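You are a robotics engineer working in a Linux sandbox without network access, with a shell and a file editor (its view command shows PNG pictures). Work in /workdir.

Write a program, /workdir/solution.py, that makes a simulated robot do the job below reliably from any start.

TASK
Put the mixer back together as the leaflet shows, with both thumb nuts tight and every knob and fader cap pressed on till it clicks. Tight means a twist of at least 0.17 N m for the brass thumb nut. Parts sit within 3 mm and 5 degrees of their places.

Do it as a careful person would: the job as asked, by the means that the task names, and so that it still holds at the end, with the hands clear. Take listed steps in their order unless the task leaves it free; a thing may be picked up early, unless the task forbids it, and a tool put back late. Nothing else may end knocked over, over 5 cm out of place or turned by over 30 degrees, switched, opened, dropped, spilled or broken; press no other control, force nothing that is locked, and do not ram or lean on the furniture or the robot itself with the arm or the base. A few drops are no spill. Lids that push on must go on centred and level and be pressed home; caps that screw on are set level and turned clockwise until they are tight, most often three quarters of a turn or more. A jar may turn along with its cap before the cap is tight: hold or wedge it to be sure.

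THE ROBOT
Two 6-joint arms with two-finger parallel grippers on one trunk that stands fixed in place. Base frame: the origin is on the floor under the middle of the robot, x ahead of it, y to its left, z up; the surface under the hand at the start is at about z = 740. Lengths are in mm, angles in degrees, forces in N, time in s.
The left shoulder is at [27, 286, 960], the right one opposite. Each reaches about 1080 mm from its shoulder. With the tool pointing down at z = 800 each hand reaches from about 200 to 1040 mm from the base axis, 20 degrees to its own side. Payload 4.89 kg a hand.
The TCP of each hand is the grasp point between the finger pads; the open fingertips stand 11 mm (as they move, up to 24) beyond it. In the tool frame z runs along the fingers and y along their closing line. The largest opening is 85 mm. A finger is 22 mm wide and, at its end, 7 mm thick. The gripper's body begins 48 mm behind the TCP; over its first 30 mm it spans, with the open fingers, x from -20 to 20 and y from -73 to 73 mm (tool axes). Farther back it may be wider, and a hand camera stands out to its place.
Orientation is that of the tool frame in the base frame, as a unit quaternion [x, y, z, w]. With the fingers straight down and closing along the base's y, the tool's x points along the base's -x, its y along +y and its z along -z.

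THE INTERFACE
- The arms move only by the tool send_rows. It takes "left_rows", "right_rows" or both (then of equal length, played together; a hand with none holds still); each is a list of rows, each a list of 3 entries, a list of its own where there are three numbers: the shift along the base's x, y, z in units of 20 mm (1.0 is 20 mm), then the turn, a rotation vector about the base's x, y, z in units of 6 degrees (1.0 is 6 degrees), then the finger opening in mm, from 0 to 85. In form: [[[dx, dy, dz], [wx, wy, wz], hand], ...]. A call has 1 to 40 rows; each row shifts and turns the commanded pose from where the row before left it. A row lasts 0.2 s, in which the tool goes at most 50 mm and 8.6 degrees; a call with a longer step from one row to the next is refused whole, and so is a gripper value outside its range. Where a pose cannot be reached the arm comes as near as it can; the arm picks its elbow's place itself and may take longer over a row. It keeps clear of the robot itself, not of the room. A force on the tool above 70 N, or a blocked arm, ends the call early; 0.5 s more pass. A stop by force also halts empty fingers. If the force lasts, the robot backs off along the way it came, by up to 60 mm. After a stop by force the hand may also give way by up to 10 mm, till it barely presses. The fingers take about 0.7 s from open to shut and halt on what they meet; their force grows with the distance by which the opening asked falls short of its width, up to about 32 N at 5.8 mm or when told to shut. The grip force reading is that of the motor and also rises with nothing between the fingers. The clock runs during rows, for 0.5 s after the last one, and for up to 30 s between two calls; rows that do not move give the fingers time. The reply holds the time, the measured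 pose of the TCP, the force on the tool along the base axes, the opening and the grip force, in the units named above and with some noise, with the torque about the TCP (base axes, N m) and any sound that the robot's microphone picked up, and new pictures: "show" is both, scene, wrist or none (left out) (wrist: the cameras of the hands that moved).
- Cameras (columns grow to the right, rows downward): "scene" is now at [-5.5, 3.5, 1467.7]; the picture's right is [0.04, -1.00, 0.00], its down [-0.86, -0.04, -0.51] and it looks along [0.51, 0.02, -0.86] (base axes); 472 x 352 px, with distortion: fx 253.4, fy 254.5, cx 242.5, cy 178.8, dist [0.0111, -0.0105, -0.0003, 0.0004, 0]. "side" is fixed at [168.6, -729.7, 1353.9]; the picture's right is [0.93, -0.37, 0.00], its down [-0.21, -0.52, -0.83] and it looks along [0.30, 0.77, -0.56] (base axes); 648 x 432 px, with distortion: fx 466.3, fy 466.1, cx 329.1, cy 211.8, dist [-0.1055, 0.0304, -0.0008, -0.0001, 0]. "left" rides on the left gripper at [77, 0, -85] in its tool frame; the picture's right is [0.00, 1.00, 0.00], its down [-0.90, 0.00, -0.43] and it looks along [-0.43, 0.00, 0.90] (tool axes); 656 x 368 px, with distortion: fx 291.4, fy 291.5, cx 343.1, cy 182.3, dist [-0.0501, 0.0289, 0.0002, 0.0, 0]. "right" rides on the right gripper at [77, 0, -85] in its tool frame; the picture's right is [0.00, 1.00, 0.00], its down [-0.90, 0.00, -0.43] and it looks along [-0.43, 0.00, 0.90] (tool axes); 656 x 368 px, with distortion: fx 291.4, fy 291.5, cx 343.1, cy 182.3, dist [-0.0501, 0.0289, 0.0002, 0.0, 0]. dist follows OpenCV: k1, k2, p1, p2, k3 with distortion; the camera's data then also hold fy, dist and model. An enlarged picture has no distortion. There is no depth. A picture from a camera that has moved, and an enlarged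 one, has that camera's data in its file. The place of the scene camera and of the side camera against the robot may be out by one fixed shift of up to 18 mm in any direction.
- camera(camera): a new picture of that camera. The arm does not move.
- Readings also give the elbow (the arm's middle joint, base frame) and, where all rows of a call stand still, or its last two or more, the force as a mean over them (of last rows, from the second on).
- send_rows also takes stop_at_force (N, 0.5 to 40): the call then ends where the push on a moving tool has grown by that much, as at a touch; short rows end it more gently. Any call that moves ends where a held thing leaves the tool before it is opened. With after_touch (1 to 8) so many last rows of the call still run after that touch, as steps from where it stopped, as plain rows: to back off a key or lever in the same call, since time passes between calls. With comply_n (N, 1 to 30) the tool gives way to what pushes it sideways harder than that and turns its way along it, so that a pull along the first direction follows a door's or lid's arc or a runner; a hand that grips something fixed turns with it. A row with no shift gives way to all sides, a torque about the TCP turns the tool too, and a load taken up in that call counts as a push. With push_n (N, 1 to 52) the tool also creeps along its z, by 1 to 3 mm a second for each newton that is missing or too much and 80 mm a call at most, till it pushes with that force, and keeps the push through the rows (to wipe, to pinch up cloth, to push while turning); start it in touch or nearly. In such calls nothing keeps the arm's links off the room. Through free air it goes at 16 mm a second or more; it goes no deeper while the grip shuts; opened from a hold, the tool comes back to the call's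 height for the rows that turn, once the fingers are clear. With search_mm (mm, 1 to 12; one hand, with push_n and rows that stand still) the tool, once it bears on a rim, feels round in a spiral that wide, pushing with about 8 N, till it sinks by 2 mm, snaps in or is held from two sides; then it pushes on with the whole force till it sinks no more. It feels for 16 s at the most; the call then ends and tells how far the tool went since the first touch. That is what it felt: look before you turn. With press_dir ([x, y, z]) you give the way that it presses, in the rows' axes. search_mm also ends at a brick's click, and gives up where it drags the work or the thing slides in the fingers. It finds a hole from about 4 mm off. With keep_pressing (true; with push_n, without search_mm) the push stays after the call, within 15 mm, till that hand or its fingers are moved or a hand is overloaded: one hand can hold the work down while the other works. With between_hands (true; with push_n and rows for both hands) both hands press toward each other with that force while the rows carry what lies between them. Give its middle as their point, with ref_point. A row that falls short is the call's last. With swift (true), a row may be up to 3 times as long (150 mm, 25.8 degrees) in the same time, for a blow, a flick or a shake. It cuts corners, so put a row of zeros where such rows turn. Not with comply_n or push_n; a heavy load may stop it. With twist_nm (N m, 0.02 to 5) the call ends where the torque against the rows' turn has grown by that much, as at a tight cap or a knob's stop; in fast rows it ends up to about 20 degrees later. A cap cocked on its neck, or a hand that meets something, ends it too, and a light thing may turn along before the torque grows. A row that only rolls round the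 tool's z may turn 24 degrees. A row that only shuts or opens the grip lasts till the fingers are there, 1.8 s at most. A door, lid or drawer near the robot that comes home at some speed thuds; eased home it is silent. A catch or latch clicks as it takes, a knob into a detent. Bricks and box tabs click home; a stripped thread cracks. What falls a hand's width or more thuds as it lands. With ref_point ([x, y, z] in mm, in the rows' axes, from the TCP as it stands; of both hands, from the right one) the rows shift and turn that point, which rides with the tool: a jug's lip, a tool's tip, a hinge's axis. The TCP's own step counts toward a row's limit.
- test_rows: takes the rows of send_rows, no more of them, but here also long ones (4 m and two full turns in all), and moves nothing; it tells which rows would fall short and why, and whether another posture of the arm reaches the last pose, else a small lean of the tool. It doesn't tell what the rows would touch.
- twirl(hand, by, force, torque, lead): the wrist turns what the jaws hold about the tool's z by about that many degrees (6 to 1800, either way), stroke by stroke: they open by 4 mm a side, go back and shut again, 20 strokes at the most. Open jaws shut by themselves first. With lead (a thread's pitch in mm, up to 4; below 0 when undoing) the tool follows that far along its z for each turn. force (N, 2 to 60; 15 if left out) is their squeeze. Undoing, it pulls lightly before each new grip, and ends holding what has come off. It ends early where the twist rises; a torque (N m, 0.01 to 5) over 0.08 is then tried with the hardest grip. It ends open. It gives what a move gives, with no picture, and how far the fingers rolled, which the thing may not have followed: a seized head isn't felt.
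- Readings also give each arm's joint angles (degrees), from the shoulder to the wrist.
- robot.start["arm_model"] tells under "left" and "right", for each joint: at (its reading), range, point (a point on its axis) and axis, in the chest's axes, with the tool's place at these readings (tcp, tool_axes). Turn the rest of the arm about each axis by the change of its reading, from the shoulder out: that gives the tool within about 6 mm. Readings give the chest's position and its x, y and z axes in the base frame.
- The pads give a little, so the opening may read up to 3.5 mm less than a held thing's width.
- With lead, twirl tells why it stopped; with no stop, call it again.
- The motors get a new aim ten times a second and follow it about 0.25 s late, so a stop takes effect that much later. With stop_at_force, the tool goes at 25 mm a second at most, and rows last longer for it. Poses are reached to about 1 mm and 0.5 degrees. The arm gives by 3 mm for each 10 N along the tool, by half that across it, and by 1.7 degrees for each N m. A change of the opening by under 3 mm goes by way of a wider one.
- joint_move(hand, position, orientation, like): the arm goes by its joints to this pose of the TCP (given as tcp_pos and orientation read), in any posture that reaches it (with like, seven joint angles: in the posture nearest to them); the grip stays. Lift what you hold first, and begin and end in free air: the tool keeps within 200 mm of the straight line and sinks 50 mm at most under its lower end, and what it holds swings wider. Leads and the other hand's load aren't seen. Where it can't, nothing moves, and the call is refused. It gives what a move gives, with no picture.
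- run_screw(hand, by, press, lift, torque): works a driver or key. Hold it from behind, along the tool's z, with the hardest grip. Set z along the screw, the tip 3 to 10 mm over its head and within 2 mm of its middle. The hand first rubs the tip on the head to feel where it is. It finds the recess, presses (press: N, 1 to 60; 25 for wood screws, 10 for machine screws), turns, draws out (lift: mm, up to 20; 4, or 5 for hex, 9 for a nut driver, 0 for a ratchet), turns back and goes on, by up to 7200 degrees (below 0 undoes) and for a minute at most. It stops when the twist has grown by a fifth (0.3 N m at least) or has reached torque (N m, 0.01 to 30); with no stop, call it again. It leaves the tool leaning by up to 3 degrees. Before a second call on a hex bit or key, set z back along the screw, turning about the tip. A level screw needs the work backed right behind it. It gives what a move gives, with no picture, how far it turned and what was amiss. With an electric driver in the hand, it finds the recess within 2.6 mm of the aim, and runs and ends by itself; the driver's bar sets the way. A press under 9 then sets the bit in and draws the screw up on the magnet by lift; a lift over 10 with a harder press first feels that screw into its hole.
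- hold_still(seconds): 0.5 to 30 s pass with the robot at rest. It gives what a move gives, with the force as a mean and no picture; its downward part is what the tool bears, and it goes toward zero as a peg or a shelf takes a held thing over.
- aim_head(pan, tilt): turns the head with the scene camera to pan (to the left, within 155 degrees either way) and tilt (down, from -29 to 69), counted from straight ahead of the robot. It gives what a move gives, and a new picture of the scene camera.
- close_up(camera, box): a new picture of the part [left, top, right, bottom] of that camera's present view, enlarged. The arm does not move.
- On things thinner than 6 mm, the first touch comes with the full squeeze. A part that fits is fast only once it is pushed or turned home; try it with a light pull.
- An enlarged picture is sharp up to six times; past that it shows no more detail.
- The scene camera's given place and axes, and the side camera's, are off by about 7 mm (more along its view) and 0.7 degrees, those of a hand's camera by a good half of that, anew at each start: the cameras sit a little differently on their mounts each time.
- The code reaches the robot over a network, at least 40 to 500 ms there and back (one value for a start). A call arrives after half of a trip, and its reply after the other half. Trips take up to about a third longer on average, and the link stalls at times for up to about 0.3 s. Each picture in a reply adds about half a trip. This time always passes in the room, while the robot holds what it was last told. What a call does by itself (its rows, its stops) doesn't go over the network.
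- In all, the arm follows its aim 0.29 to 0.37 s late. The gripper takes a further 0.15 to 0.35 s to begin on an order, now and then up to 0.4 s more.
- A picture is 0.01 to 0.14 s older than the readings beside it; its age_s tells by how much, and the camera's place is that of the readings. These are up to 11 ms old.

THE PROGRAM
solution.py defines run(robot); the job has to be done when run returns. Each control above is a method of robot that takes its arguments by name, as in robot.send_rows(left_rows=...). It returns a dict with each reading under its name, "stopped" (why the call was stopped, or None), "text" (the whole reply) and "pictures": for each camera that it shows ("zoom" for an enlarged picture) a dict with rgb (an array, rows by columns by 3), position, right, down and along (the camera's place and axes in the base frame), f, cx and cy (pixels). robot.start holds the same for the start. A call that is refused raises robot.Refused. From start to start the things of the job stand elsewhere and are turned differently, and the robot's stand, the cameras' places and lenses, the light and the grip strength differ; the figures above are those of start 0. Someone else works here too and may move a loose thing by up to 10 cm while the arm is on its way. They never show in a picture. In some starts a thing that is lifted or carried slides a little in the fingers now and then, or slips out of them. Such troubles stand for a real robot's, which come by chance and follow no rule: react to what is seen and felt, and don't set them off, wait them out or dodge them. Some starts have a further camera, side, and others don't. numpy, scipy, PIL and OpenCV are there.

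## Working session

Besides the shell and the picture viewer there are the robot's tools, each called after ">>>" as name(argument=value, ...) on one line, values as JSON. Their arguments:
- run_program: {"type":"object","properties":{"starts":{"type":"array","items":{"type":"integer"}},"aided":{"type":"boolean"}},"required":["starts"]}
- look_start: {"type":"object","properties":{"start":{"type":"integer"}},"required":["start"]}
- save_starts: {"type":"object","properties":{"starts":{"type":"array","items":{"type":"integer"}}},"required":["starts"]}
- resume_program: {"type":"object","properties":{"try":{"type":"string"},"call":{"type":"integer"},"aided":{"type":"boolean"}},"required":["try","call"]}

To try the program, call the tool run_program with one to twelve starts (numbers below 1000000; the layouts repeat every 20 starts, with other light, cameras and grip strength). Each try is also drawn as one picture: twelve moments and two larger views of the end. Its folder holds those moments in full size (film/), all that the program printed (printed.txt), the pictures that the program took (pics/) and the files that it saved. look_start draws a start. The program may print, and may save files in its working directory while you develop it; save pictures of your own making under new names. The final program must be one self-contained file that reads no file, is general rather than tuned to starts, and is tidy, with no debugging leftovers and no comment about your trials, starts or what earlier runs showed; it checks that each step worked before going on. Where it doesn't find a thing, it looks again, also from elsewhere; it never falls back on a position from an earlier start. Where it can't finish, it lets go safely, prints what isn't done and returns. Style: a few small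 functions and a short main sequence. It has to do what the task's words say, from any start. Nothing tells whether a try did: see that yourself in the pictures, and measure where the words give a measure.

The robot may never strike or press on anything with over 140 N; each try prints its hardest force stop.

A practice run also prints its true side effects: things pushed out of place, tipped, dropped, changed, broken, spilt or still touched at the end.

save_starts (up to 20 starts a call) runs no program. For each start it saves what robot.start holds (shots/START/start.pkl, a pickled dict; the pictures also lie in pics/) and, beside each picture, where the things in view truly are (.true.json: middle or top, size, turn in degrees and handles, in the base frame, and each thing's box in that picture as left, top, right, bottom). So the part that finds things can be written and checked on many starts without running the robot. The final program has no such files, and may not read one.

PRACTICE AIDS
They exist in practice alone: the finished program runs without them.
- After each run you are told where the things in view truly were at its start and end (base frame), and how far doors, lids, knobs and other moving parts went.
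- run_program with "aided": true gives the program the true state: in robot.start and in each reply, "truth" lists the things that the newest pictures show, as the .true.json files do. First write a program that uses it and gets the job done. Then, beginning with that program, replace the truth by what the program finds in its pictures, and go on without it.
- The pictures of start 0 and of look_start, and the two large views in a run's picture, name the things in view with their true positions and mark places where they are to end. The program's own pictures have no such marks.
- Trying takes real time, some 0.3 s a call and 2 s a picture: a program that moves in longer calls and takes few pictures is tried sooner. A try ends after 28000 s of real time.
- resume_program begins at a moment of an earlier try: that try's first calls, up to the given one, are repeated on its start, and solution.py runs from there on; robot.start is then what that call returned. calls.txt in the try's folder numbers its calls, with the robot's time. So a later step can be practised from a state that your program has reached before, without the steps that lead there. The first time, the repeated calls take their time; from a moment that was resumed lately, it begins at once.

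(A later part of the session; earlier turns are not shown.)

>>> run_program(starts=[43,37,51,40,42,47,48,49,50,52,53,54])

```text
start 43: the program ran to its end; ended at 4500 s after 2412 calls; force stops 0; side effects: none; picture: runs/017_start43/film.png
truly, at the start (base frame, mm): open mixer middle [832.0, 117.0, 770.0], turned -92.0 degrees; mixer faceplate middle [792.0, 356.0, 751.0], turned -91.0 degrees; brass thumb nut middle [1056.0, -133.0, 747.0], turned -82.0 degrees; brass thumb nut middle [880.0, -58.0, 747.0], turned 81.0 degrees; red mixer knob middle [781.0, -105.0, 749.0], turned -154.0 degrees; red mixer knob middle [903.0, -16.0, 749.0], turned -158.0 degrees; red mixer knob middle [682.0, -65.0, 749.0], turned -179.0 degrees; red mixer knob middle [801.0, -67.0, 749.0], turned -167.0 degrees; blue mixer knob middle [741.0, -163.0, 749.0], turned -28.0 degrees; blue mixer knob middle [932.0, -201.0, 749.0], turned -62.0 degrees; blue mixer knob middle [1017.0, -203.0, 749.0], turned 167.0 degrees; blue mixer knob middle [889.0, -186.0, 749.0], turned 175.0 degrees; green mixer knob middle [736.0, -25.0, 749.0], turned 102.0 degrees; green mixer knob middle [946.0, -158.0, 749.0], turned 97.0 degrees; green mixer knob middle [810.0, -144.0, 749.0], turned -176.0 degrees; green mixer knob middle [942.0, -15.0, 749.0], turned -126.0 degrees
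truly, at the end (base frame, mm): open mixer middle [793.0, 119.0, 770.0], turned -92.0 degrees; mixer faceplate middle [793.0, 118.0, 795.0], turned -92.0 degrees; brass thumb nut middle [902.0, 115.0, 794.0], turned -92.0 degrees; brass thumb nut middle [681.0, 122.0, 794.0], turned 64.0 degrees; red mixer knob middle [869.0, 173.0, 797.0], turned -92.0 degrees; red mixer knob middle [839.0, 78.0, 795.0], turned -115.0 degrees; red mixer knob middle [767.0, 9.0, 749.0], turned -141.0 degrees; red mixer knob middle [868.0, 135.0, 797.0], turned -90.0 degrees; blue mixer knob middle [811.0, -39.0, 748.0], turned 90.0 degrees; blue mixer knob middle [932.0, -201.0, 749.0], turned -62.0 degrees; blue mixer knob middle [1017.0, -203.0, 749.0], turned 167.0 degrees; blue mixer knob middle [837.0, 174.0, 797.0], turned -92.0 degrees; green mixer knob middle [804.0, 175.0, 797.0], turned -92.0 degrees; green mixer knob middle [801.0, 99.0, 797.0], turned -93.0 degrees; green mixer knob middle [802.0, 137.0, 797.0], turned -90.0 degrees; green mixer knob middle [800.0, 61.0, 797.0], turned -91.0 degrees
t close on it
#1408 The blue knob: the fingers did not close on it
#1428 The blue knob: the fingers did not close on it
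#1448 The blue knob: the fingers did not close on it
#1468 The blue knob: the fingers did not close on it
#1488 The blue knob: the fingers did not close on it
#1508 The blue knob: the fingers did not close on it
#1528 The blue knob: the fingers did not close on it
#1548 The blue knob: the fingers did not close on it
#1568 The blue knob: the fingers did not close on it
#1569 Gave up on the blue knob at (-19, 43.5): it does not go on
#1588 The blue knob: the fingers did not close on it
#1608 The blue knob: the fingers did not close on it
#1628 The blue knob: the fingers did not close on it
#1648 The blue knob: the fingers did not close on it
#1668 The blue knob: the fingers did not close on it
#1688 The blue knob: the fingers did not close on it
#1708 The blue knob: the fingers did not close on it
#1728 The blue knob: the fingers did not close on it
#1748 The blue knob: the fingers did not close on it
#1768 The blue knob: the fingers did not close on it
#1788 The blue knob: the fingers did not close on it
#1808 The blue knob: the fingers did not close on it
#1828 The blue knob: the fingers did not close on it
#1848 The blue knob: the fingers did not close on it
#1868 The blue knob: the fingers did not close on it
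#1888 The blue knob: the fingers did not close on it
#1889 Gave up on the blue knob at (19, 43.5): it does not go on
#1908 The blue knob: the fingers did not close on it
#1928 The blue knob: the fingers did not close on it
#1948 The blue knob: the fingers did not close on it
#1968 The blue knob: the fingers did not close on it
#1988 The blue knob: the fingers did not close on it
#2008 The blue knob: the fingers did not close on it
#2028 The blue knob: the fingers did not close on it
#2048 The blue knob: the fingers did not close on it
#2068 The blue knob: the fingers did not close on it
#2088 The blue knob: the fingers did not close on it
#2108 The blue knob: the fingers did not close on it
#2149 The blue knob: the fingers did not close on it
#2169 The blue knob: the fingers did not close on it
#2189 The blue knob: the fingers did not close on it
#2209 The blue knob: the fingers did not close on it
#2210 Gave up on the blue knob at (57, 43.5): it does not go on
#2219 The green knob: it has slipped out of the fingers
#2412 Not done: red knob at (19, 76.5); red knob at (57, 76.5); blue knob at (-19, 43.5); blue knob at (19, 43.5); b

start 37: the program ran to its end; ended at 1979 s after 876 calls; force stops 0; side effects: none; picture: runs/017_start37/film.png
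truly, at the start (base frame, mm): open mixer middle [475.0, 60.0, 770.0], turned -90.0 degrees; mixer faceplate middle [449.0, 273.0, 751.0], turned -86.0 degrees; brass thumb nut middle [286.0, -24.0, 747.0], turned 169.0 degrees; brass thumb nut middle [599.0, -289.0, 747.0], turned -37.0 degrees; red mixer knob middle [634.0, -144.0, 749.0], turned 7.0 degrees; red mixer knob middle [333.0, -209.0, 749.0], turned -39.0 degrees; red mixer knob middle [464.0, -190.0, 749.0], turned -5.0 degrees; red mixer knob middle [410.0, -127.0, 749.0], turned 156.0 degrees; blue mixer knob middle [590.0, -126.0, 749.0], turned 69.0 degrees; blue mixer knob middle [306.0, -129.0, 749.0], turned -65.0 degrees; blue mixer knob middle [307.0, 26.0, 749.0], turned -174.0 degrees; blue mixer knob middle [641.0, -269.0, 749.0], turned 159.0 degrees; green mixer knob middle [555.0, -268.0, 749.0], turned 77.0 degrees; green mixer knob middle [649.0, -211.0, 749.0], turned 165.0 degrees; green mixer knob middle [425.0, -67.0, 749.0], turned 7.0 degrees; green mixer knob middle [457.0, -131.0, 749.0], turned 121.0 degrees
truly, at the end (base frame, mm): open mixer middle [475.0, 59.0, 770.0], turned -90.0 degrees; mixer faceplate middle [475.0, 59.0, 795.0], turned -90.0 degrees; brass thumb nut middle [584.0, 59.0, 794.0], turned 168.0 degrees; brass thumb nut middle [363.0, 60.0, 794.0], turned -74.0 degrees; red mixer knob middle [550.0, 78.0, 797.0], turned -90.0 degrees; red mixer knob middle [550.0, 2.0, 797.0], turned -90.0 degrees; red mixer knob middle [550.0, 116.0, 797.0], turned -91.0 degrees; red mixer knob middle [550.0, 40.0, 797.0], turned -90.0 degrees; blue mixer knob middle [517.0, 2.0, 797.0], turned -90.0 degrees; blue mixer knob middle [517.0, 116.0, 797.0], turned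 -91.0 degrees; blue mixer knob middle [517.0, 40.0, 797.0], turned -91.0 degrees; blue mixer knob middle [517.0, 78.0, 797.0], turned -89.0 degrees; green mixer knob middle [484.0, 40.0, 797.0], turned -90.0 degrees; green mixer knob middle [484.0, 116.0, 797.0], turned -89.0 degrees; green mixer knob middle [484.0, 78.0, 797.0], turned -91.0 degrees; green mixer knob middle [484.0, 2.0, 797.0], turned -90.0 degrees
#75 The brass thumb nut: it has slipped out of the fingers
#135 The red knob: it has slipped out of the fingers
solution.py:1131: UserWarning: Gimbal lock detected. Setting third angle to zero since it is not possible to uniquely determine all angles.
  r = f(*a, **k); log(name, sh(r), after(r, *a) if after else ''); return r
solution.py:1107: UserWarning: Gimbal lock detected. Setting third angle to zero since it is not possible to uniquely determine all angles.
  if isinstance(T, Grasp): return 'Grasp %s %s at %s tool %s w%.0f goal %s' % (T.hand.side, T.part.colour, sh(T.part.T), angles(T.part.T @ T.local @ DOWN), T.width, sh(T.goal))
#239 The red knob: it has slipped out of the fingers
#289 The blue knob: it has slipped out of the fingers
#467 The orange fader cap: it has slipped out of the fingers
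#587 The orange fader cap: it has slipped out of the fingers
#605 The orange fader cap: the fingers met something on their way down
#623 The orange fader cap: the fingers met something on their way down
#641 The orange fader cap: the fingers met something on their way down
#659 The orange fader cap: the fingers met something on their way down
#677 The orange fader cap: the fingers met something on their way down
#695 The orange fader cap: the fingers met something on their way down
#713 The orange fader cap: the fingers met something on their way down
#731 The orange fader cap: the fingers met something on their way down
#749 The orange fader cap: the fingers met something on their way down
#767 The orange fader cap: the fingers met something on their way down
#785 The orange fader cap: the fingers met something on their way down
#803 The orange fader cap: the fingers met something on their way down
#821 The orange fader cap: the fingers met something on their way down
#839 The orange fader cap: the fingers met something on their way down
#857 The orange fader cap: the fingers met something on their way down
#858 Gave up on the orange fader cap at (19, -59.2): it does not go on
#876 Not done: orange fader cap at (19, -59.2)

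start 51: the program ran to its end; ended at 1324 s after 541 calls; force stops 0; side effects: none; picture: runs/017_start51/film.png
truly, at the start (base frame, mm): open mixer middle [450.0, 174.0, 770.0], turned 90.0 degrees; mixer faceplate middle [553.0, 391.0, 751.0], turned -92.0 degrees; brass thumb nut middle [681.0, 205.0, 747.0], turned -55.0 degrees; brass thumb nut middle [396.0, -135.0, 747.0], turned 175.0 degrees; red mixer knob middle [646.0, -18.0, 749.0], turned 1.0 degrees; red mixer knob middle [599.0, -81.0, 749.0], turned -180.0 degrees; red mixer knob middle [455.0, -1.0, 749.0], turned 138.0 degrees; red mixer knob middle [669.0, -125.0, 749.0], turned -141.0 degrees; blue mixer knob middle [460.0, -42.0, 749.0], turned 43.0 degrees; blue mixer knob middle [350.0, 9.0, 749.0], turned 21.0 degrees; blue mixer knob middle [410.0, -77.0, 749.0], turned -67.0 degrees; blue mixer knob middle [624.0, 217.0, 749.0], turned -108.0 degrees; green mixer knob middle [726.0, -31.0, 749.0], turned 160.0 degrees; green mixer knob middle [572.0, 55.0, 749.0], turned -9.0 degrees; green mixer knob middle [456.0, -145.0, 749.0], turned -4.0 degrees; green mixer knob middle [395.0, 0.0, 749.0], turned -62.0 degrees
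truly, at the end (base frame, mm): open mixer middle [450.0, 174.0, 770.0], turned 89.0 degrees; mixer faceplate middle [450.0, 174.0, 795.0], turned 89.0 degrees; brass thumb nut middle [562.0, 173.0, 794.0], turned -70.0 degrees; brass thumb nut middle [341.0, 176.0, 794.0], turned -17.0 degrees; red mixer knob middle [374.0, 156.0, 797.0], turned 90.0 degrees; red mixer knob middle [375.0, 194.0, 797.0], turned 89.0 degrees; red mixer knob middle [374.0, 118.0, 797.0], turned 90.0 degrees; red mixer knob middle [375.0, 232.0, 797.0], turned 90.0 degrees; blue mixer knob middle [407.0, 156.0, 797.0], turned 91.0 degrees; blue mixer knob middle [407.0, 118.0, 797.0], turned 89.0 degrees; blue mixer knob middle [408.0, 194.0, 797.0], turned 90.0 degrees; blue mixer knob middle [408.0, 232.0, 797.0], turned 91.0 degrees; green mixer knob middle [440.0, 118.0, 797.0], turned 90.0 degrees; green mixer knob middle [441.0, 231.0, 797.0], turned 90.0 degrees; green mixer knob middle [440.0, 156.0, 797.0], turned 90.0 degrees; green mixer knob middle [441.0, 193.0, 797.0], turned 90.0 degrees
#119 The red knob: it has slipped out of the fingers
solution.py:1131: UserWarning: Gimbal lock detected. Setting third angle to zero since it is not possible to uniquely determine all angles.
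  r = f(*a, **k); log(name, sh(r), after(r, *a) if after else ''); return r
solution.py:1107: UserWarning: Gimbal lock detected. Setting third angle to zero since it is not possible to uniquely determine all angles.
  if isinstance(T, Grasp): return 'Grasp %s %s at %s tool %s w%.0f goal %s' % (T.hand.side, T.part.colour, sh(T.part.T), angles(T.part.T @ T.local @ DOWN), T.width, sh(T.goal))
#257 The blue knob: it has slipped out of the fingers
#337 The blue knob: it has slipped out of the fingers
#396 The blue knob: it has slid in the fingers
#541 The mixer is together.

start 40: the program ran to its end; ended at 2924 s after 1495 calls; force stops 1, the hardest at 70 N; side effects: none; picture: runs/017_start40/film.png
truly, at the start (base frame, mm): open mixer middle [424.0, 18.0, 770.0], turned 179.0 degrees; mixer faceplate middle [450.0, 265.0, 751.0], turned -85.0 degrees; brass thumb nut middle [677.0, -229.0, 747.0], turned -30.0 degrees; brass thumb nut middle [561.0, -244.0, 747.0], turned -92.0 degrees; red mixer knob middle [267.0, 102.0, 749.0], turned -161.0 degrees; red mixer knob middle [303.0, -179.0, 749.0], turned -179.0 degrees; red mixer knob middle [222.0, -153.0, 749.0], turned 157.0 degrees; red mixer knob middle [359.0, -147.0, 749.0], turned -145.0 degrees; blue mixer knob middle [625.0, -146.0, 749.0], turned 62.0 degrees; blue mixer knob middle [217.0, -263.0, 749.0], turned 10.0 degrees; blue mixer knob middle [583.0, -36.0, 749.0], turned -50.0 degrees; blue mixer knob middle [424.0, -159.0, 749.0], turned 38.0 degrees; green mixer knob middle [281.0, -92.0, 749.0], turned 104.0 degrees; green mixer knob middle [559.0, -204.0, 749.0], turned -134.0 degrees; green mixer knob middle [488.0, -145.0, 749.0], turned 84.0 degrees;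 green mixer knob middle [496.0, -180.0, 749.0], turned 11.0 degrees
truly, at the end (base frame, mm): open mixer middle [423.0, 18.0, 770.0], turned 179.0 degrees; mixer faceplate middle [423.0, 18.0, 795.0], turned 179.0 degrees; brass thumb nut middle [424.0, 130.0, 794.0], turned -56.0 degrees; brass thumb nut middle [422.0, -91.0, 794.0], turned -71.0 degrees; red mixer knob middle [479.0, -58.0, 797.0], turned 178.0 degrees; red mixer knob middle [453.0, -76.0, 795.0], turned -148.0 degrees; red mixer knob middle [222.0, -153.0, 749.0], turned 157.0 degrees; red mixer knob middle [359.0, -147.0, 749.0], turned -145.0 degrees; blue mixer knob middle [480.0, -25.0, 797.0], turned 180.0 degrees; blue mixer knob middle [366.0, -23.0, 797.0], turned 180.0 degrees; blue mixer knob middle [442.0, -24.0, 797.0], turned 178.0 degrees; blue mixer knob middle [404.0, -24.0, 797.0], turned 178.0 degrees; green mixer knob middle [480.0, 8.0, 797.0], turned -179.0 degrees; green mixer knob middle [442.0, 9.0, 797.0], turned -179.0 degrees; green mixer knob middle [366.0, 10.0, 797.0], turned -180.0 degrees; green mixer knob middle [404.0, 9.0, 797.0], turned 178.0 degrees
#521 The red knob: the fingers met something on their way down
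#540 The red knob: the fingers met something on their way down
#559 The red knob: the fingers met something on their way down
#578 The red knob: the fingers met something on their way down
#597 The red knob: the fingers met something on their way down
#616 The red knob: the fingers met something on their way down
#635 The red knob: the fingers met something on their way down
#654 The red knob: the fingers met something on their way down
#673 The red knob: the fingers met something on their way down
#692 The red knob: the fingers met something on their way down
#711 The red knob: the fingers met something on their way down
#730 The red knob: the fingers met something on their way down
#749 The red knob: the fingers met something on their way down
#768 The red knob: the fingers met something on their way down
#769 Gave up on the red knob at (19, 76.5): it does not go on
#787 The red knob: the fingers met something on their way down
#806 The red knob: the fingers met something on their way down
#825 The red knob: the fingers met something on their way down
#844 The red knob: the fingers met something on their way down
#863 The red knob: the fingers met something on their way down
#882 The red knob: the fingers met something on their way down
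#901 The red knob: the fingers met something on their way down
#920 The red knob: the fingers met something on their way down
#939 The red knob: the fingers met something on their way down
#958 The red knob: the fingers met something on their way down
#977 The red knob: the fingers met something on their way down
#996 The red knob: the fingers met something on their way down
#1015 The red knob: the fingers met something on their way down
#1034 The red knob: the fingers met something on their way down
#1053 The red knob: the fingers met something on their way down
#1072 The red knob: the fingers met something on their way down
#1073 Gave up on the red knob at (57, 76.5): it does not go on
#1130 The blue knob: it has slipped out of the fingers
#1259 The white fader cap: it is not where it should be
#1271 The white fader cap: it is not where it should be
#1283 The white fader cap: it is not where it should be
#1345 The orange fader cap: it has slipped out of the fingers
#1478 Gave up on the orange fader cap at (19, -59.2): no loose one is in sight
#1495 Not done: red knob at (-19, 76.5); red knob at (19, 76.5); red knob at (57, 76.5); orange fader cap at (19, -5

start 42: the program ran to its end; ended at 2491 s after 1301 calls; force stops 0; side effects: none; picture: runs/017_start42/film.png
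truly, at the start (base frame, mm): open mixer middle [410.0, 14.0, 770.0], turned -88.0 degrees; mixer faceplate middle [404.0, 254.0, 751.0], turned -94.0 degrees; brass thumb nut middle [431.0, -220.0, 747.0], turned 146.0 degrees; brass thumb nut middle [651.0, -190.0, 747.0], turned 99.0 degrees; red mixer knob middle [535.0, -202.0, 749.0], turned -113.0 degrees; red mixer knob middle [601.0, -294.0, 749.0], turned 106.0 degrees; red mixer knob middle [444.0, -282.0, 749.0], turned 70.0 degrees; red mixer knob middle [283.0, -121.0, 749.0], turned 99.0 degrees; blue mixer knob middle [247.0, -29.0, 749.0], turned 121.0 degrees; blue mixer knob middle [268.0, -242.0, 749.0], turned 65.0 degrees; blue mixer knob middle [572.0, -68.0, 749.0], turned -178.0 degrees; blue mixer knob middle [278.0, -191.0, 749.0], turned 12.0 degrees; green mixer knob middle [472.0, -169.0, 749.0], turned -29.0 degrees; green mixer knob middle [391.0, -146.0, 749.0], turned -71.0 degrees; green mixer knob middle [378.0, -201.0, 749.0], turned 136.0 degrees; green mixer knob middle [602.0, -166.0, 749.0], turned 77.0 degrees
truly, at the end (base frame, mm): open mixer middle [409.0, 13.0, 770.0], turned -88.0 degrees; mixer faceplate middle [410.0, 13.0, 795.0], turned -87.0 degrees; brass thumb nut middle [298.0, 9.0, 794.0], turned 107.0 degrees; brass thumb nut middle [518.0, 18.0, 794.0], turned 36.0 degrees; red mixer knob middle [482.0, 73.0, 797.0], turned -86.0 degrees; red mixer knob middle [485.0, -3.0, 797.0], turned -88.0 degrees; red mixer knob middle [484.0, 35.0, 797.0], turned -88.0 degrees; red mixer knob middle [487.0, -40.0, 797.0], turned -87.0 degrees; blue mixer knob middle [452.0, -4.0, 797.0], turned -88.0 degrees; blue mixer knob middle [454.0, -42.0, 797.0],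 turned -86.0 degrees; blue mixer knob middle [451.0, 34.0, 797.0], turned -88.0 degrees; blue mixer knob middle [449.0, 72.0, 797.0], turned -87.0 degrees; green mixer knob middle [406.0, 22.0, 795.0], turned -56.0 degrees; green mixer knob middle [416.0, 71.0, 797.0], turned -88.0 degrees; green mixer knob middle [378.0, -201.0, 749.0], turned 136.0 degrees; green mixer knob middle [602.0, -166.0, 749.0], turned 77.0 degrees
he green knob: the fingers met something on their way down
#591 Gave up on the green knob at (-19, 10.5): it does not go on
#609 The green knob: the fingers met something on their way down
#628 The green knob: the fingers met something on their way down
#647 The green knob: the fingers met something on their way down
#666 The green knob: the fingers met something on their way down
#685 The green knob: the fingers met something on their way down
#704 The green knob: the fingers met something on their way down
#723 The green knob: the fingers met something on their way down
#742 The green knob: the fingers met something on their way down
#761 The green knob: the fingers met something on their way down
#780 The green knob: the fingers met something on their way down
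#799 The green knob: the fingers met something on their way down
#818 The green knob: the fingers met something on their way down
#837 The green knob: the fingers met something on their way down
#856 The green knob: the fingers met something on their way down
#877 The green knob: the fingers met something on their way down
#898 The green knob: the fingers met something on their way down
#899 Gave up on the green knob at (19, 10.5): it does not go on
#917 The green knob: the fingers met something on their way down
#936 The green knob: the fingers met something on their way down
#955 The green knob: the fingers met something on their way down
#974 The green knob: the fingers met something on their way down
#993 The green knob: the fingers met something on their way down
#1012 The green knob: the fingers met something on their way down
#1031 The green knob: the fingers met something on their way down
#1050 The green knob: the fingers met something on their way down
#1069 The green knob: the fingers met something on their way down
#1088 The green knob: the fingers met something on their way down
#1107 The green knob: the fingers met something on their way down
#1126 The green knob: the fingers met something on their way down
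#1145 The green knob: the fingers met something on their way down
#1164 The green knob: the fingers met something on their way down
#1185 The green knob: the fingers met something on their way down
#1206 The green knob: the fingers met something on their way down
#1207 Gave up on the green knob at (57, 10.5): it does not go on
#1228 The orange fader cap: it has slipped out of the fingers
#1301 Not done: green knob at (-19, 10.5); green knob at (19, 10.5); green knob at (57, 10.5)

start 47: the program ran to its end; ended at 2136 s after 891 calls; force stops 0; side effects: none; picture: runs/017_start47/film.png
truly, at the start (base frame, mm): open mixer middle [475.0, 160.0, 770.0], turned -90.0 degrees; mixer faceplate middle [402.0, 374.0, 751.0], turned 95.0 degrees; brass thumb nut middle [481.0, -85.0, 747.0], turned 72.0 degrees; brass thumb nut middle [376.0, -55.0, 747.0], turned -8.0 degrees; red mixer knob middle [569.0, 5.0, 749.0], turned -55.0 degrees; red mixer knob middle [626.0, -27.0, 749.0], turned -153.0 degrees; red mixer knob middle [487.0, -127.0, 749.0], turned 126.0 degrees; red mixer knob middle [318.0, -29.0, 749.0], turned 7.0 degrees; blue mixer knob middle [619.0, -155.0, 749.0], turned 73.0 degrees; blue mixer knob middle [381.0, -8.0, 749.0], turned -80.0 degrees; blue mixer knob middle [522.0, -200.0, 749.0], turned -108.0 degrees; blue mixer knob middle [584.0, -62.0, 749.0], turned 36.0 degrees; green mixer knob middle [578.0, -128.0, 749.0], turned 121.0 degrees; green mixer knob middle [487.0, 29.0, 749.0], turned 58.0 degrees; green mixer knob middle [482.0, -24.0, 749.0], turned -173.0 degrees; green mixer knob middle [312.0, 63.0, 749.0], turned 13.0 degrees
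truly, at the end (base frame, mm): open mixer middle [475.0, 160.0, 770.0], turned -90.0 degrees; mixer faceplate middle [475.0, 160.0, 795.0], turned -90.0 degrees; brass thumb nut middle [584.0, 160.0, 794.0], turned 18.0 degrees; brass thumb nut middle [363.0, 160.0, 794.0], turned -27.0 degrees; red mixer knob middle [550.0, 217.0, 797.0], turned -92.0 degrees; red mixer knob middle [550.0, 179.0, 797.0], turned -89.0 degrees; red mixer knob middle [550.0, 103.0, 797.0], turned -91.0 degrees; red mixer knob middle [550.0, 141.0, 797.0], turned -90.0 degrees; blue mixer knob middle [619.0, -155.0, 749.0], turned 73.0 degrees; blue mixer knob middle [517.0, 217.0, 797.0], turned -91.0 degrees; blue mixer knob middle [517.0, 179.0, 797.0], turned -88.0 degrees; blue mixer knob middle [517.0, 103.0, 797.0], turned -91.0 degrees; green mixer knob middle [484.0, 103.0, 797.0], turned -91.0 degrees; green mixer knob middle [484.0, 141.0, 797.0], turned -91.0 degrees; green mixer knob middle [484.0, 217.0, 797.0], turned -91.0 degrees; green mixer knob middle [484.0, 179.0, 797.0], turned -90.0 degrees
#95 The brass thumb nut: it has slipped out of the fingers
#174 The red knob: it has slipped out of the fingers
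#251 The blue knob: it has slipped out of the fingers
solution.py:1131: UserWarning: Gimbal lock detected. Setting third angle to zero since it is not possible to uniquely determine all angles.
  r = f(*a, **k); log(name, sh(r), after(r, *a) if after else ''); return r
solution.py:1107: UserWarning: Gimbal lock detected. Setting third angle to zero since it is not possible to uniquely determine all angles.
  if isinstance(T, Grasp): return 'Grasp %s %s at %s tool %s w%.0f goal %s' % (T.hand.side, T.part.colour, sh(T.part.T), angles(T.part.T @ T.local @ DOWN), T.width, sh(T.goal))
#270 The blue knob: the fingers met something on their way down
#289 The blue knob: the fingers met something on their way down
#308 The blue knob: the fingers met something on their way down
#327 The blue knob: the fingers met something on their way down
#346 The blue knob: the fingers met something on their way down
#367 The blue knob: the fingers met something on their way down
#388 The blue knob: the fingers met something on their way down
#407 The blue knob: the fingers met something on their way down
#427 The blue knob: the fingers did not close on it
#447 The blue knob: the fingers did not close on it
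#466 The blue knob: the fingers met something on their way down
#485 The blue knob: the fingers met something on their way down
#504 The blue knob: the fingers met something on their way down
#523 The blue knob: the fingers met something on their way down
#542 The blue knob: the fingers met something on their way down
#543 Gave up on the blue knob at (19, 43.5): it does not go on
#561 The blue knob: the fingers met something on their way down
#580 The blue knob: the fingers met something on their way down
#599 The blue knob: the fingers met something on their way down
#618 The blue knob: the fingers met something on their way down
#772 The white fader cap: it has slipped out of the fingers
#820 The orange fader cap: it has slipped out of the fingers
#891 Not done: blue knob at (19, 43.5)

start 48: the program ran to its end; ended at 1215 s after 478 calls; force stops 0; side effects: none; picture: runs/017_start48/film.png
truly, at the start (base frame, mm): open mixer middle [475.0, 160.0, 770.0], turned -90.0 degrees; mixer faceplate middle [470.0, 370.0, 751.0], turned -91.0 degrees; brass thumb nut middle [504.0, -55.0, 747.0], turned 24.0 degrees; brass thumb nut middle [365.0, -65.0, 747.0], turned -170.0 degrees; red mixer knob middle [351.0, 9.0, 749.0], turned -12.0 degrees; red mixer knob middle [295.0, 69.0, 749.0], turned -22.0 degrees; red mixer knob middle [537.0, -121.0, 749.0], turned 20.0 degrees; red mixer knob middle [528.0, -3.0, 749.0], turned 123.0 degrees; blue mixer knob middle [396.0, -107.0, 749.0], turned 156.0 degrees; blue mixer knob middle [431.0, -13.0, 749.0], turned -119.0 degrees; blue mixer knob middle [440.0, -73.0, 749.0], turned 72.0 degrees; blue mixer knob middle [480.0, -1.0, 749.0], turned -132.0 degrees; green mixer knob middle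 [763.0, -49.0, 749.0], turned 98.0 degrees; green mixer knob middle [599.0, -11.0, 749.0], turned -107.0 degrees; green mixer knob middle [332.0, -142.0, 749.0], turned 166.0 degrees; green mixer knob middle [639.0, 283.0, 749.0], turned 11.0 degrees
truly, at the end (base frame, mm): open mixer middle [475.0, 159.0, 770.0], turned -90.0 degrees; mixer faceplate middle [474.0, 159.0, 795.0], turned -90.0 degrees; brass thumb nut middle [363.0, 159.0, 794.0], turned 6.0 degrees; brass thumb nut middle [584.0, 158.0, 794.0], turned 165.0 degrees; red mixer knob middle [550.0, 177.0, 797.0], turned -92.0 degrees; red mixer knob middle [550.0, 215.0, 797.0], turned -89.0 degrees; red mixer knob middle [550.0, 139.0, 797.0], turned -89.0 degrees; red mixer knob middle [549.0, 101.0, 797.0], turned -91.0 degrees; blue mixer knob middle [517.0, 140.0, 797.0], turned -88.0 degrees; blue mixer knob middle [517.0, 216.0, 797.0], turned -90.0 degrees; blue mixer knob middle [516.0, 102.0, 797.0], turned -90.0 degrees; blue mixer knob middle [517.0, 178.0, 797.0], turned -88.0 degrees; green mixer knob middle [484.0, 140.0, 797.0], turned -91.0 degrees; green mixer knob middle [484.0, 216.0, 797.0], turned -90.0 degrees; green mixer knob middle [484.0, 178.0, 797.0], turned -88.0 degrees; green mixer knob middle [483.0, 102.0, 797.0], turned -90.0 degrees
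#194 The blue knob: it has slipped out of the fingers
solution.py:1131: UserWarning: Gimbal lock detected. Setting third angle to zero since it is not possible to uniquely determine all angles.
  r = f(*a, **k); log(name, sh(r), after(r, *a) if after else ''); return r
solution.py:1107: UserWarning: Gimbal lock detected. Setting third angle to zero since it is not possible to uniquely determine all angles.
  if isinstance(T, Grasp): return 'Grasp %s %s at %s tool %s w%.0f goal %s' % (T.hand.side, T.part.colour, sh(T.part.T), angles(T.part.T @ T.local @ DOWN), T.width, sh(T.goal))
#341 The green knob: it has slipped out of the fingers
#478 The mixer is together.

start 49: the program ran to its end; ended at 2843 s after 1146 calls; force stops 0; side effects: none; picture: runs/017_start49/film.png
truly, at the start (base frame, mm): open mixer middle [492.0, 197.0, 770.0], turned -86.0 degrees; mixer faceplate middle [479.0, 431.0, 751.0], turned -94.0 degrees; brass thumb nut middle [628.0, -37.0, 747.0], turned 56.0 degrees; brass thumb nut middle [503.0, -112.0, 747.0], turned -96.0 degrees; red mixer knob middle [322.0, 110.0, 749.0], turned -52.0 degrees; red mixer knob middle [613.0, -98.0, 749.0], turned -94.0 degrees; red mixer knob middle [503.0, -56.0, 749.0], turned -26.0 degrees; red mixer knob middle [671.0, -70.0, 749.0], turned 142.0 degrees; blue mixer knob middle [298.0, 207.0, 749.0], turned 93.0 degrees; blue mixer knob middle [345.0, 49.0, 749.0], turned 121.0 degrees; blue mixer knob middle [414.0, 31.0, 749.0], turned 101.0 degrees; blue mixer knob middle [296.0, 273.0, 749.0], turned -155.0 degrees; green mixer knob middle [575.0, 64.0, 749.0], turned 95.0 degrees; green mixer knob middle [514.0, 6.0, 749.0], turned -129.0 degrees; green mixer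 knob middle [341.0, -63.0, 749.0], turned -99.0 degrees; green mixer knob middle [464.0, 52.0, 749.0], turned -78.0 degrees
truly, at the end (base frame, mm): open mixer middle [492.0, 196.0, 770.0], turned -86.0 degrees; mixer faceplate middle [493.0, 195.0, 795.0], turned -86.0 degrees; brass thumb nut middle [380.0, 188.0, 794.0], turned 27.0 degrees; brass thumb nut middle [601.0, 204.0, 794.0], turned -118.0 degrees; red mixer knob middle [486.0, 200.0, 795.0], turned -73.0 degrees; red mixer knob middle [562.0, 259.0, 797.0], turned -87.0 degrees; red mixer knob middle [565.0, 221.0, 797.0], turned -86.0 degrees; red mixer knob middle [568.0, 183.0, 797.0], turned -85.0 degrees; blue mixer knob middle [538.0, 142.0, 797.0], turned -86.0 degrees; blue mixer knob middle [532.0, 218.0, 797.0], turned -87.0 degrees; blue mixer knob middle [529.0, 256.0, 797.0], turned -86.0 degrees; blue mixer knob middle [535.0, 180.0, 797.0], turned -82.0 degrees; green mixer knob middle [505.0, 140.0, 797.0], turned -86.0 degrees; green mixer knob middle [499.0, 216.0, 797.0], turned -86.0 degrees; green mixer knob middle [496.0, 254.0, 797.0], turned -85.0 degrees; green mixer knob middle [502.0, 178.0, 797.0], turned -88.0 degrees
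#113 The red knob: it has slipped out of the fingers
solution.py:1131: UserWarning: Gimbal lock detected. Setting third angle to zero since it is not possible to uniquely determine all angles.
  r = f(*a, **k); log(name, sh(r), after(r, *a) if after else ''); return r
solution.py:1107: UserWarning: Gimbal lock detected. Setting third angle to zero since it is not possible to uniquely determine all angles.
  if isinstance(T, Grasp): return 'Grasp %s %s at %s tool %s w%.0f goal %s' % (T.hand.side, T.part.colour, sh(T.part.T), angles(T.part.T @ T.local @ DOWN), T.width, sh(T.goal))
#192 The red knob: it has slipped out of the fingers
#320 The red knob: it has slipped out of the fingers
#848 Gave up on the red knob at (57, 76.5): no loose one is in sight
#943 The green knob: it does not click on
#958 The green knob: it does not click on
#977 The green knob: it does not click on
#992 The green knob: it does not click on
#1010 The green knob: it does not click on
#1027 The green knob: it does not click on
#1044 The green knob: it does not click on
#1069 The green knob: it has slid in the fingers
#1146 Not done: red knob at (57, 76.5)

start 50: the program ran to its end; ended at 1725 s after 681 calls; force stops 0; side effects: none; picture: runs/017_start50/film.png
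truly, at the start (base frame, mm): open mixer middle [525.0, 102.0, 770.0], turned -91.0 degrees; mixer faceplate middle [546.0, 325.0, 751.0], turned -79.0 degrees; brass thumb nut middle [794.0, -132.0, 747.0], turned -122.0 degrees; brass thumb nut middle [587.0, -132.0, 747.0], turned 4.0 degrees; red mixer knob middle [326.0, -52.0, 749.0], turned 68.0 degrees; red mixer knob middle [631.0, -37.0, 749.0], turned -129.0 degrees; red mixer knob middle [678.0, -203.0, 749.0], turned 112.0 degrees; red mixer knob middle [471.0, -82.0, 749.0], turned -130.0 degrees; blue mixer knob middle [423.0, -75.0, 749.0], turned 42.0 degrees; blue mixer knob middle [414.0, -200.0, 749.0], turned 8.0 degrees; blue mixer knob middle [572.0, -61.0, 749.0], turned 24.0 degrees; blue mixer knob middle [335.0, 144.0, 749.0], turned 57.0 degrees; green mixer knob middle [351.0, -91.0, 749.0], turned -9.0 degrees; green mixer knob middle [363.0, 78.0, 749.0], turned -135.0 degrees; green mixer knob middle [541.0, -141.0, 749.0], turned -54.0 degrees; green mixer knob middle [399.0, -128.0, 749.0], turned 54.0 degrees
truly, at the end (base frame, mm): open mixer middle [525.0, 101.0, 770.0], turned -92.0 degrees; mixer faceplate middle [525.0, 100.0, 795.0], turned -91.0 degrees; brass thumb nut middle [634.0, 98.0, 794.0], turned 134.0 degrees; brass thumb nut middle [413.0, 104.0, 794.0], turned 61.0 degrees; red mixer knob middle [598.0, 42.0, 797.0], turned -91.0 degrees; red mixer knob middle [600.0, 118.0, 797.0], turned -91.0 degrees; red mixer knob middle [599.0, 80.0, 797.0], turned -90.0 degrees; red mixer knob middle [601.0, 156.0, 797.0], turned -92.0 degrees; blue mixer knob middle [566.0, 81.0, 797.0], turned -93.0 degrees; blue mixer knob middle [568.0, 157.0, 797.0], turned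 -91.0 degrees; blue mixer knob middle [567.0, 119.0, 797.0], turned -94.0 degrees; blue mixer knob middle [565.0, 43.0, 797.0], turned -91.0 degrees; green mixer knob middle [534.0, 120.0, 797.0], turned -93.0 degrees; green mixer knob middle [533.0, 82.0, 797.0], turned -92.0 degrees; green mixer knob middle [535.0, 158.0, 797.0], turned -92.0 degrees; green mixer knob middle [532.0, 44.0, 796.0], turned -90.0 degrees
#74 The brass thumb nut: it has slipped out of the fingers
#109 The brass thumb nut: it has slipped out of the fingers
solution.py:1131: UserWarning: Gimbal lock detected. Setting third angle to zero since it is not possible to uniquely determine all angles.
  r = f(*a, **k); log(name, sh(r), after(r, *a) if after else ''); return r
solution.py:1107: UserWarning: Gimbal lock detected. Setting third angle to zero since it is not possible to uniquely determine all angles.
  if isinstance(T, Grasp): return 'Grasp %s %s at %s tool %s w%.0f goal %s' % (T.hand.side, T.part.colour, sh(T.part.T), angles(T.part.T @ T.local @ DOWN), T.width, sh(T.goal))
#244 The red knob: it has slipped out of the fingers
#496 The white fader cap: it has slipped out of the fingers
#609 The orange fader cap: it has slipped out of the fingers
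#681 The mixer is together.

start 52: the program ran to its end; ended at 3676 s after 1611 calls; force stops 0; side effects: none; picture: runs/017_start52/film.png
truly, at the start (base frame, mm): open mixer middle [426.0, 167.0, 770.0], turned -90.0 degrees; mixer faceplate middle [389.0, 395.0, 751.0], turned -98.0 degrees; brass thumb nut middle [662.0, -116.0, 747.0], turned -138.0 degrees; brass thumb nut middle [477.0, 26.0, 747.0], turned -74.0 degrees; red mixer knob middle [364.0, -39.0, 749.0], turned 76.0 degrees; red mixer knob middle [263.0, -44.0, 749.0], turned 8.0 degrees; red mixer knob middle [229.0, 91.0, 749.0], turned -68.0 degrees; red mixer knob middle [248.0, -80.0, 749.0], turned -102.0 degrees; blue mixer knob middle [495.0, -51.0, 749.0], turned -140.0 degrees; blue mixer knob middle [417.0, -134.0, 749.0], turned -44.0 degrees; blue mixer knob middle [237.0, 180.0, 749.0], turned 145.0 degrees; blue mixer knob middle [303.0, -43.0, 749.0], turned -146.0 degrees; green mixer knob middle [547.0, -82.0, 749.0], turned -14.0 degrees; green mixer knob middle [313.0, -133.0, 749.0], turned 89.0 degrees; green mixer knob middle [545.0, -24.0, 749.0], turned 178.0 degrees; green mixer knob middle [435.0, 28.0, 749.0], turned 55.0 degrees
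truly, at the end (base frame, mm): open mixer middle [426.0, 167.0, 770.0], turned -90.0 degrees; mixer faceplate middle [426.0, 166.0, 795.0], turned -90.0 degrees; brass thumb nut middle [314.0, 167.0, 794.0], turned -159.0 degrees; brass thumb nut middle [535.0, 166.0, 794.0], turned 67.0 degrees; red mixer knob middle [501.0, 147.0, 797.0], turned -91.0 degrees; red mixer knob middle [501.0, 185.0, 797.0], turned -90.0 degrees; red mixer knob middle [501.0, 109.0, 797.0], turned -91.0 degrees; red mixer knob middle [501.0, 223.0, 797.0], turned -92.0 degrees; blue mixer knob middle [468.0, 186.0, 797.0], turned -90.0 degrees; blue mixer knob middle [468.0, 224.0, 797.0], turned -90.0 degrees; blue mixer knob middle [468.0, 110.0, 797.0], turned -92.0 degrees; blue mixer knob middle [468.0, 148.0, 797.0], turned -90.0 degrees; green mixer knob middle [478.0, 95.0, 796.0], turned -53.0 degrees; green mixer knob middle [313.0, -133.0, 749.0], turned 89.0 degrees; green mixer knob middle [545.0, -24.0, 749.0], turned 178.0 degrees; green mixer knob middle [435.0, 28.0, 749.0], turned 55.0 degrees
 on their way down
#880 Gave up on the green knob at (-19, 10.5): it does not go on
#901 The green knob: the fingers met something on their way down
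#921 The green knob: the fingers met something on their way down
#941 The green knob: the fingers met something on their way down
#961 The green knob: the fingers met something on their way down
#981 The green knob: the fingers met something on their way down
#1001 The green knob: the fingers met something on their way down
#1021 The green knob: the fingers met something on their way down
#1041 The green knob: the fingers met something on their way down
#1061 The green knob: the fingers met something on their way down
#1081 The green knob: the fingers met something on their way down
#1101 The green knob: the fingers met something on their way down
#1121 The green knob: the fingers met something on their way down
#1141 The green knob: the fingers met something on their way down
#1161 The green knob: the fingers met something on their way down
#1181 The green knob: the fingers met something on their way down
#1201 The green knob: the fingers met something on their way down
#1202 Gave up on the green knob at (19, 10.5): it does not go on
#1221 The green knob: the fingers met something on their way down
#1241 The green knob: the fingers met something on their way down
#1261 The green knob: the fingers met something on their way down
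#1281 The green knob: the fingers met something on their way down
#1301 The green knob: the fingers met something on their way down
#1321 The green knob: the fingers met something on their way down
#1341 The green knob: the fingers met something on their way down
#1361 The green knob: the fingers met something on their way down
#1381 The green knob: the fingers met something on their way down
#1401 The green knob: the fingers met something on their way down
#1421 The green knob: the fingers met something on their way down
#1441 The green knob: the fingers met something on their way down
#1461 The green knob: the fingers met something on their way down
#1481 The green knob: the fingers met something on their way down
#1501 The green knob: the fingers met something on their way down
#1523 The green knob: the fingers met something on their way down
#1524 Gave up on the green knob at (57, 10.5): it does not go on
#1545 The orange fader cap: it has slipped out of the fingers
#1611 Not done: green knob at (-57, 10.5); green knob at (-19, 10.5); green knob at (19, 10.5); green knob at (57, 1

start 53: the program ran to its end; ended at 16586 s after 9662 calls; force stops 0; side effects: none; picture: runs/017_start53/film.png
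truly, at the start (base frame, mm): open mixer middle [437.0, 111.0, 770.0], turned -92.0 degrees; mixer faceplate middle [410.0, 333.0, 751.0], turned 82.0 degrees; brass thumb nut middle [598.0, -26.0, 747.0], turned 24.0 degrees; brass thumb nut middle [518.0, -82.0, 747.0], turned -76.0 degrees; red mixer knob middle [551.0, -40.0, 749.0], turned -161.0 degrees; red mixer knob middle [256.0, 81.0, 749.0], turned -131.0 degrees; red mixer knob middle [285.0, -78.0, 749.0], turned -43.0 degrees; red mixer knob middle [391.0, -95.0, 749.0], turned -77.0 degrees; blue mixer knob middle [279.0, -174.0, 749.0], turned -137.0 degrees; blue mixer knob middle [448.0, -100.0, 749.0], turned -27.0 degrees; blue mixer knob middle [666.0, -128.0, 749.0], turned -34.0 degrees; blue mixer knob middle [411.0, -58.0, 749.0], turned -99.0 degrees; green mixer knob middle [646.0, -172.0, 749.0], turned -113.0 degrees; green mixer knob middle [220.0, 5.0, 749.0], turned -173.0 degrees; green mixer knob middle [608.0, -145.0, 749.0], turned -4.0 degrees; green mixer knob middle [384.0, -155.0, 749.0], turned 136.0 degrees
truly, at the end (base frame, mm): open mixer middle [436.0, 110.0, 770.0], turned -92.0 degrees; mixer faceplate middle [435.0, 110.0, 795.0], turned -92.0 degrees; brass thumb nut middle [545.0, 107.0, 794.0], turned -48.0 degrees; brass thumb nut middle [324.0, 114.0, 794.0], turned -90.0 degrees; red mixer knob middle [510.0, 51.0, 797.0], turned -91.0 degrees; red mixer knob middle [512.0, 127.0, 797.0], turned -90.0 degrees; red mixer knob middle [511.0, 89.0, 797.0], turned -92.0 degrees; red mixer knob middle [513.0, 165.0, 797.0], turned -92.0 degrees; blue mixer knob middle [431.0, 112.0, 795.0], turned -135.0 degrees; blue mixer knob middle [448.0, -100.0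, 749.0], turned -27.0 degrees; blue mixer knob middle [666.0, -128.0, 749.0], turned -34.0 degrees; blue mixer knob middle [435.0, 20.0, 795.0], turned -92.0 degrees; green mixer knob middle [447.0, 167.0, 797.0], turned -91.0 degrees; green mixer knob middle [446.0, 129.0, 797.0], turned -91.0 degrees; green mixer knob middle [445.0, 91.0, 797.0], turned -91.0 degrees; green mixer knob middle [444.0, 53.0, 797.0], turned -91.0 degrees
739 Gave up on the blue knob at (-19, 43.5): it does not go on
#4886 The blue knob: the fingers met something on their way down
#5034 The blue knob: the fingers met something on their way down
#5182 The blue knob: the fingers met something on their way down
#5342 The blue knob: the fingers met something on their way down
#5490 The blue knob: the fingers met something on their way down
#5650 The blue knob: the fingers met something on their way down
#5798 The blue knob: the fingers met something on their way down
#5946 The blue knob: the fingers met something on their way down
#6096 The blue knob: the fingers met something on their way down
#6246 The blue knob: the fingers met something on their way down
#6382 The blue knob: the fingers met something on their way down
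#6532 The blue knob: the fingers met something on their way down
#6684 The blue knob: the fingers met something on their way down
#6834 The blue knob: the fingers met something on their way down
#6994 The blue knob: the fingers met something on their way down
#7118 The blue knob: the fingers met something on their way down
#7119 Gave up on the blue knob at (19, 43.5): it does not go on
#7266 The blue knob: the fingers met something on their way down
#7414 The blue knob: the fingers met something on their way down
#7562 The blue knob: the fingers met something on their way down
#7698 The blue knob: the fingers met something on their way down
#7834 The blue knob: the fingers met something on their way down
#7970 The blue knob: the fingers met something on their way down
#8118 The blue knob: the fingers met something on their way down
#8254 The blue knob: the fingers met something on their way down
#8392 The blue knob: the fingers met something on their way down
#8542 The blue knob: the fingers met something on their way down
#8690 The blue knob: the fingers met something on their way down
#8840 The blue knob: the fingers met something on their way down
#8980 The blue knob: the fingers met something on their way down
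#9130 The blue knob: the fingers met something on their way down
#9266 The blue knob: the fingers met something on their way down
#9402 The blue knob: the fingers met something on their way down
#9403 Gave up on the blue knob at (57, 43.5): it does not go on
#9435 The green knob: it has slipped out of the fingers
#9534 The green knob: it has slipped out of the fingers
#9662 Not done: blue knob at (-57, 43.5); blue knob at (-19, 43.5); blue knob at (19, 43.5); blue knob at (57, 43.5)

start 54: the program ran to its end; ended at 3528 s after 1775 calls; force stops 0; side effects: none; picture: runs/017_start54/film.png
truly, at the start (base frame, mm): open mixer middle [552.0, 99.0, 770.0], turned -89.0 degrees; mixer faceplate middle [500.0, 337.0, 751.0], turned 82.0 degrees; brass thumb nut middle [407.0, -50.0, 747.0], turned 146.0 degrees; brass thumb nut middle [481.0, -152.0, 747.0], turned 10.0 degrees; red mixer knob middle [318.0, 102.0, 749.0], turned -108.0 degrees; red mixer knob middle [600.0, -114.0, 749.0], turned 137.0 degrees; red mixer knob middle [351.0, 192.0, 749.0], turned -37.0 degrees; red mixer knob middle [551.0, -40.0, 749.0], turned 116.0 degrees; blue mixer knob middle [640.0, -128.0, 749.0], turned 15.0 degrees; blue mixer knob middle [435.0, -161.0, 749.0], turned 103.0 degrees; blue mixer knob middle [465.0, -39.0, 749.0], turned 37.0 degrees; blue mixer knob middle [364.0, -189.0, 749.0], turned 122.0 degrees; green mixer knob middle [601.0, -34.0, 749.0], turned 80.0 degrees; green mixer knob middle [348.0, -86.0, 749.0], turned 119.0 degrees; green mixer knob middle [364.0, 10.0, 749.0], turned -50.0 degrees; green mixer knob middle [682.0, -49.0, 749.0], turned -34.0 degrees
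truly, at the end (base frame, mm): open mixer middle [552.0, 98.0, 770.0], turned -89.0 degrees; mixer faceplate middle [551.0, 97.0, 795.0], turned -89.0 degrees; brass thumb nut middle [440.0, 96.0, 794.0], turned 106.0 degrees; brass thumb nut middle [661.0, 100.0, 794.0], turned -61.0 degrees; red mixer knob middle [626.0, 156.0, 797.0], turned -89.0 degrees; red mixer knob middle [627.0, 118.0, 797.0], turned -90.0 degrees; red mixer knob middle [628.0, 42.0, 797.0], turned -90.0 degrees; red mixer knob middle [627.0, 80.0, 797.0], turned -89.0 degrees; blue mixer knob middle [611.0, 58.0, 796.0], turned -46.0 degrees; blue mixer knob middle [435.0, -161.0, 749.0], turned 103.0 degrees; blue mixer knob middle [465.0, -39.0, 749.0], turned 37.0 degrees; blue mixer knob middle [364.0, -189.0, 749.0], turned 122.0 degrees; green mixer knob middle [562.0, 41.0, 797.0], turned -88.0 degrees; green mixer knob middle [561.0, 79.0, 797.0], turned -91.0 degrees; green mixer knob middle [560.0, 155.0, 797.0], turned -90.0 degrees; green mixer knob middle [561.0, 117.0, 797.0], turned -90.0 degrees
e up on the blue knob at (-19, 43.5): it does not go on
#933 The blue knob: the fingers met something on their way down
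#953 The blue knob: the fingers met something on their way down
#973 The blue knob: the fingers met something on their way down
#993 The blue knob: the fingers met something on their way down
#1013 The blue knob: the fingers met something on their way down
#1033 The blue knob: the fingers met something on their way down
#1053 The blue knob: the fingers met something on their way down
#1073 The blue knob: the fingers met something on their way down
#1093 The blue knob: the fingers met something on their way down
#1113 The blue knob: the fingers met something on their way down
#1133 The blue knob: the fingers met something on their way down
#1153 The blue knob: the fingers met something on their way down
#1173 The blue knob: the fingers met something on their way down
#1193 The blue knob: the fingers met something on their way down
#1213 The blue knob: the fingers met something on their way down
#1233 The blue knob: the fingers met something on their way down
#1234 Gave up on the blue knob at (19, 43.5): it does not go on
#1253 The blue knob: the fingers met something on their way down
#1273 The blue knob: the fingers met something on their way down
#1293 The blue knob: the fingers met something on their way down
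#1313 The blue knob: the fingers met something on their way down
#1333 The blue knob: the fingers met something on their way down
#1353 The blue knob: the fingers met something on their way down
#1373 The blue knob: the fingers met something on their way down
#1393 The blue knob: the fingers met something on their way down
#1413 The blue knob: the fingers met something on their way down
#1433 The blue knob: the fingers met something on their way down
#1453 The blue knob: the fingers met something on their way down
#1473 The blue knob: the fingers met something on their way down
#1495 The blue knob: the fingers met something on their way down
#1517 The blue knob: the fingers met something on their way down
#1537 The blue knob: the fingers met something on their way down
#1557 The blue knob: the fingers met something on their way down
#1558 Gave up on the blue knob at (57, 43.5): it does not go on
#1643 The orange fader cap: it has slipped out of the fingers
#1696 The white fader cap: it has slipped out of the fingers
#1775 Not done: blue knob at (-57, 43.5); blue knob at (-19, 43.5); blue knob at (19, 43.5); blue knob at (57, 43.5)
```

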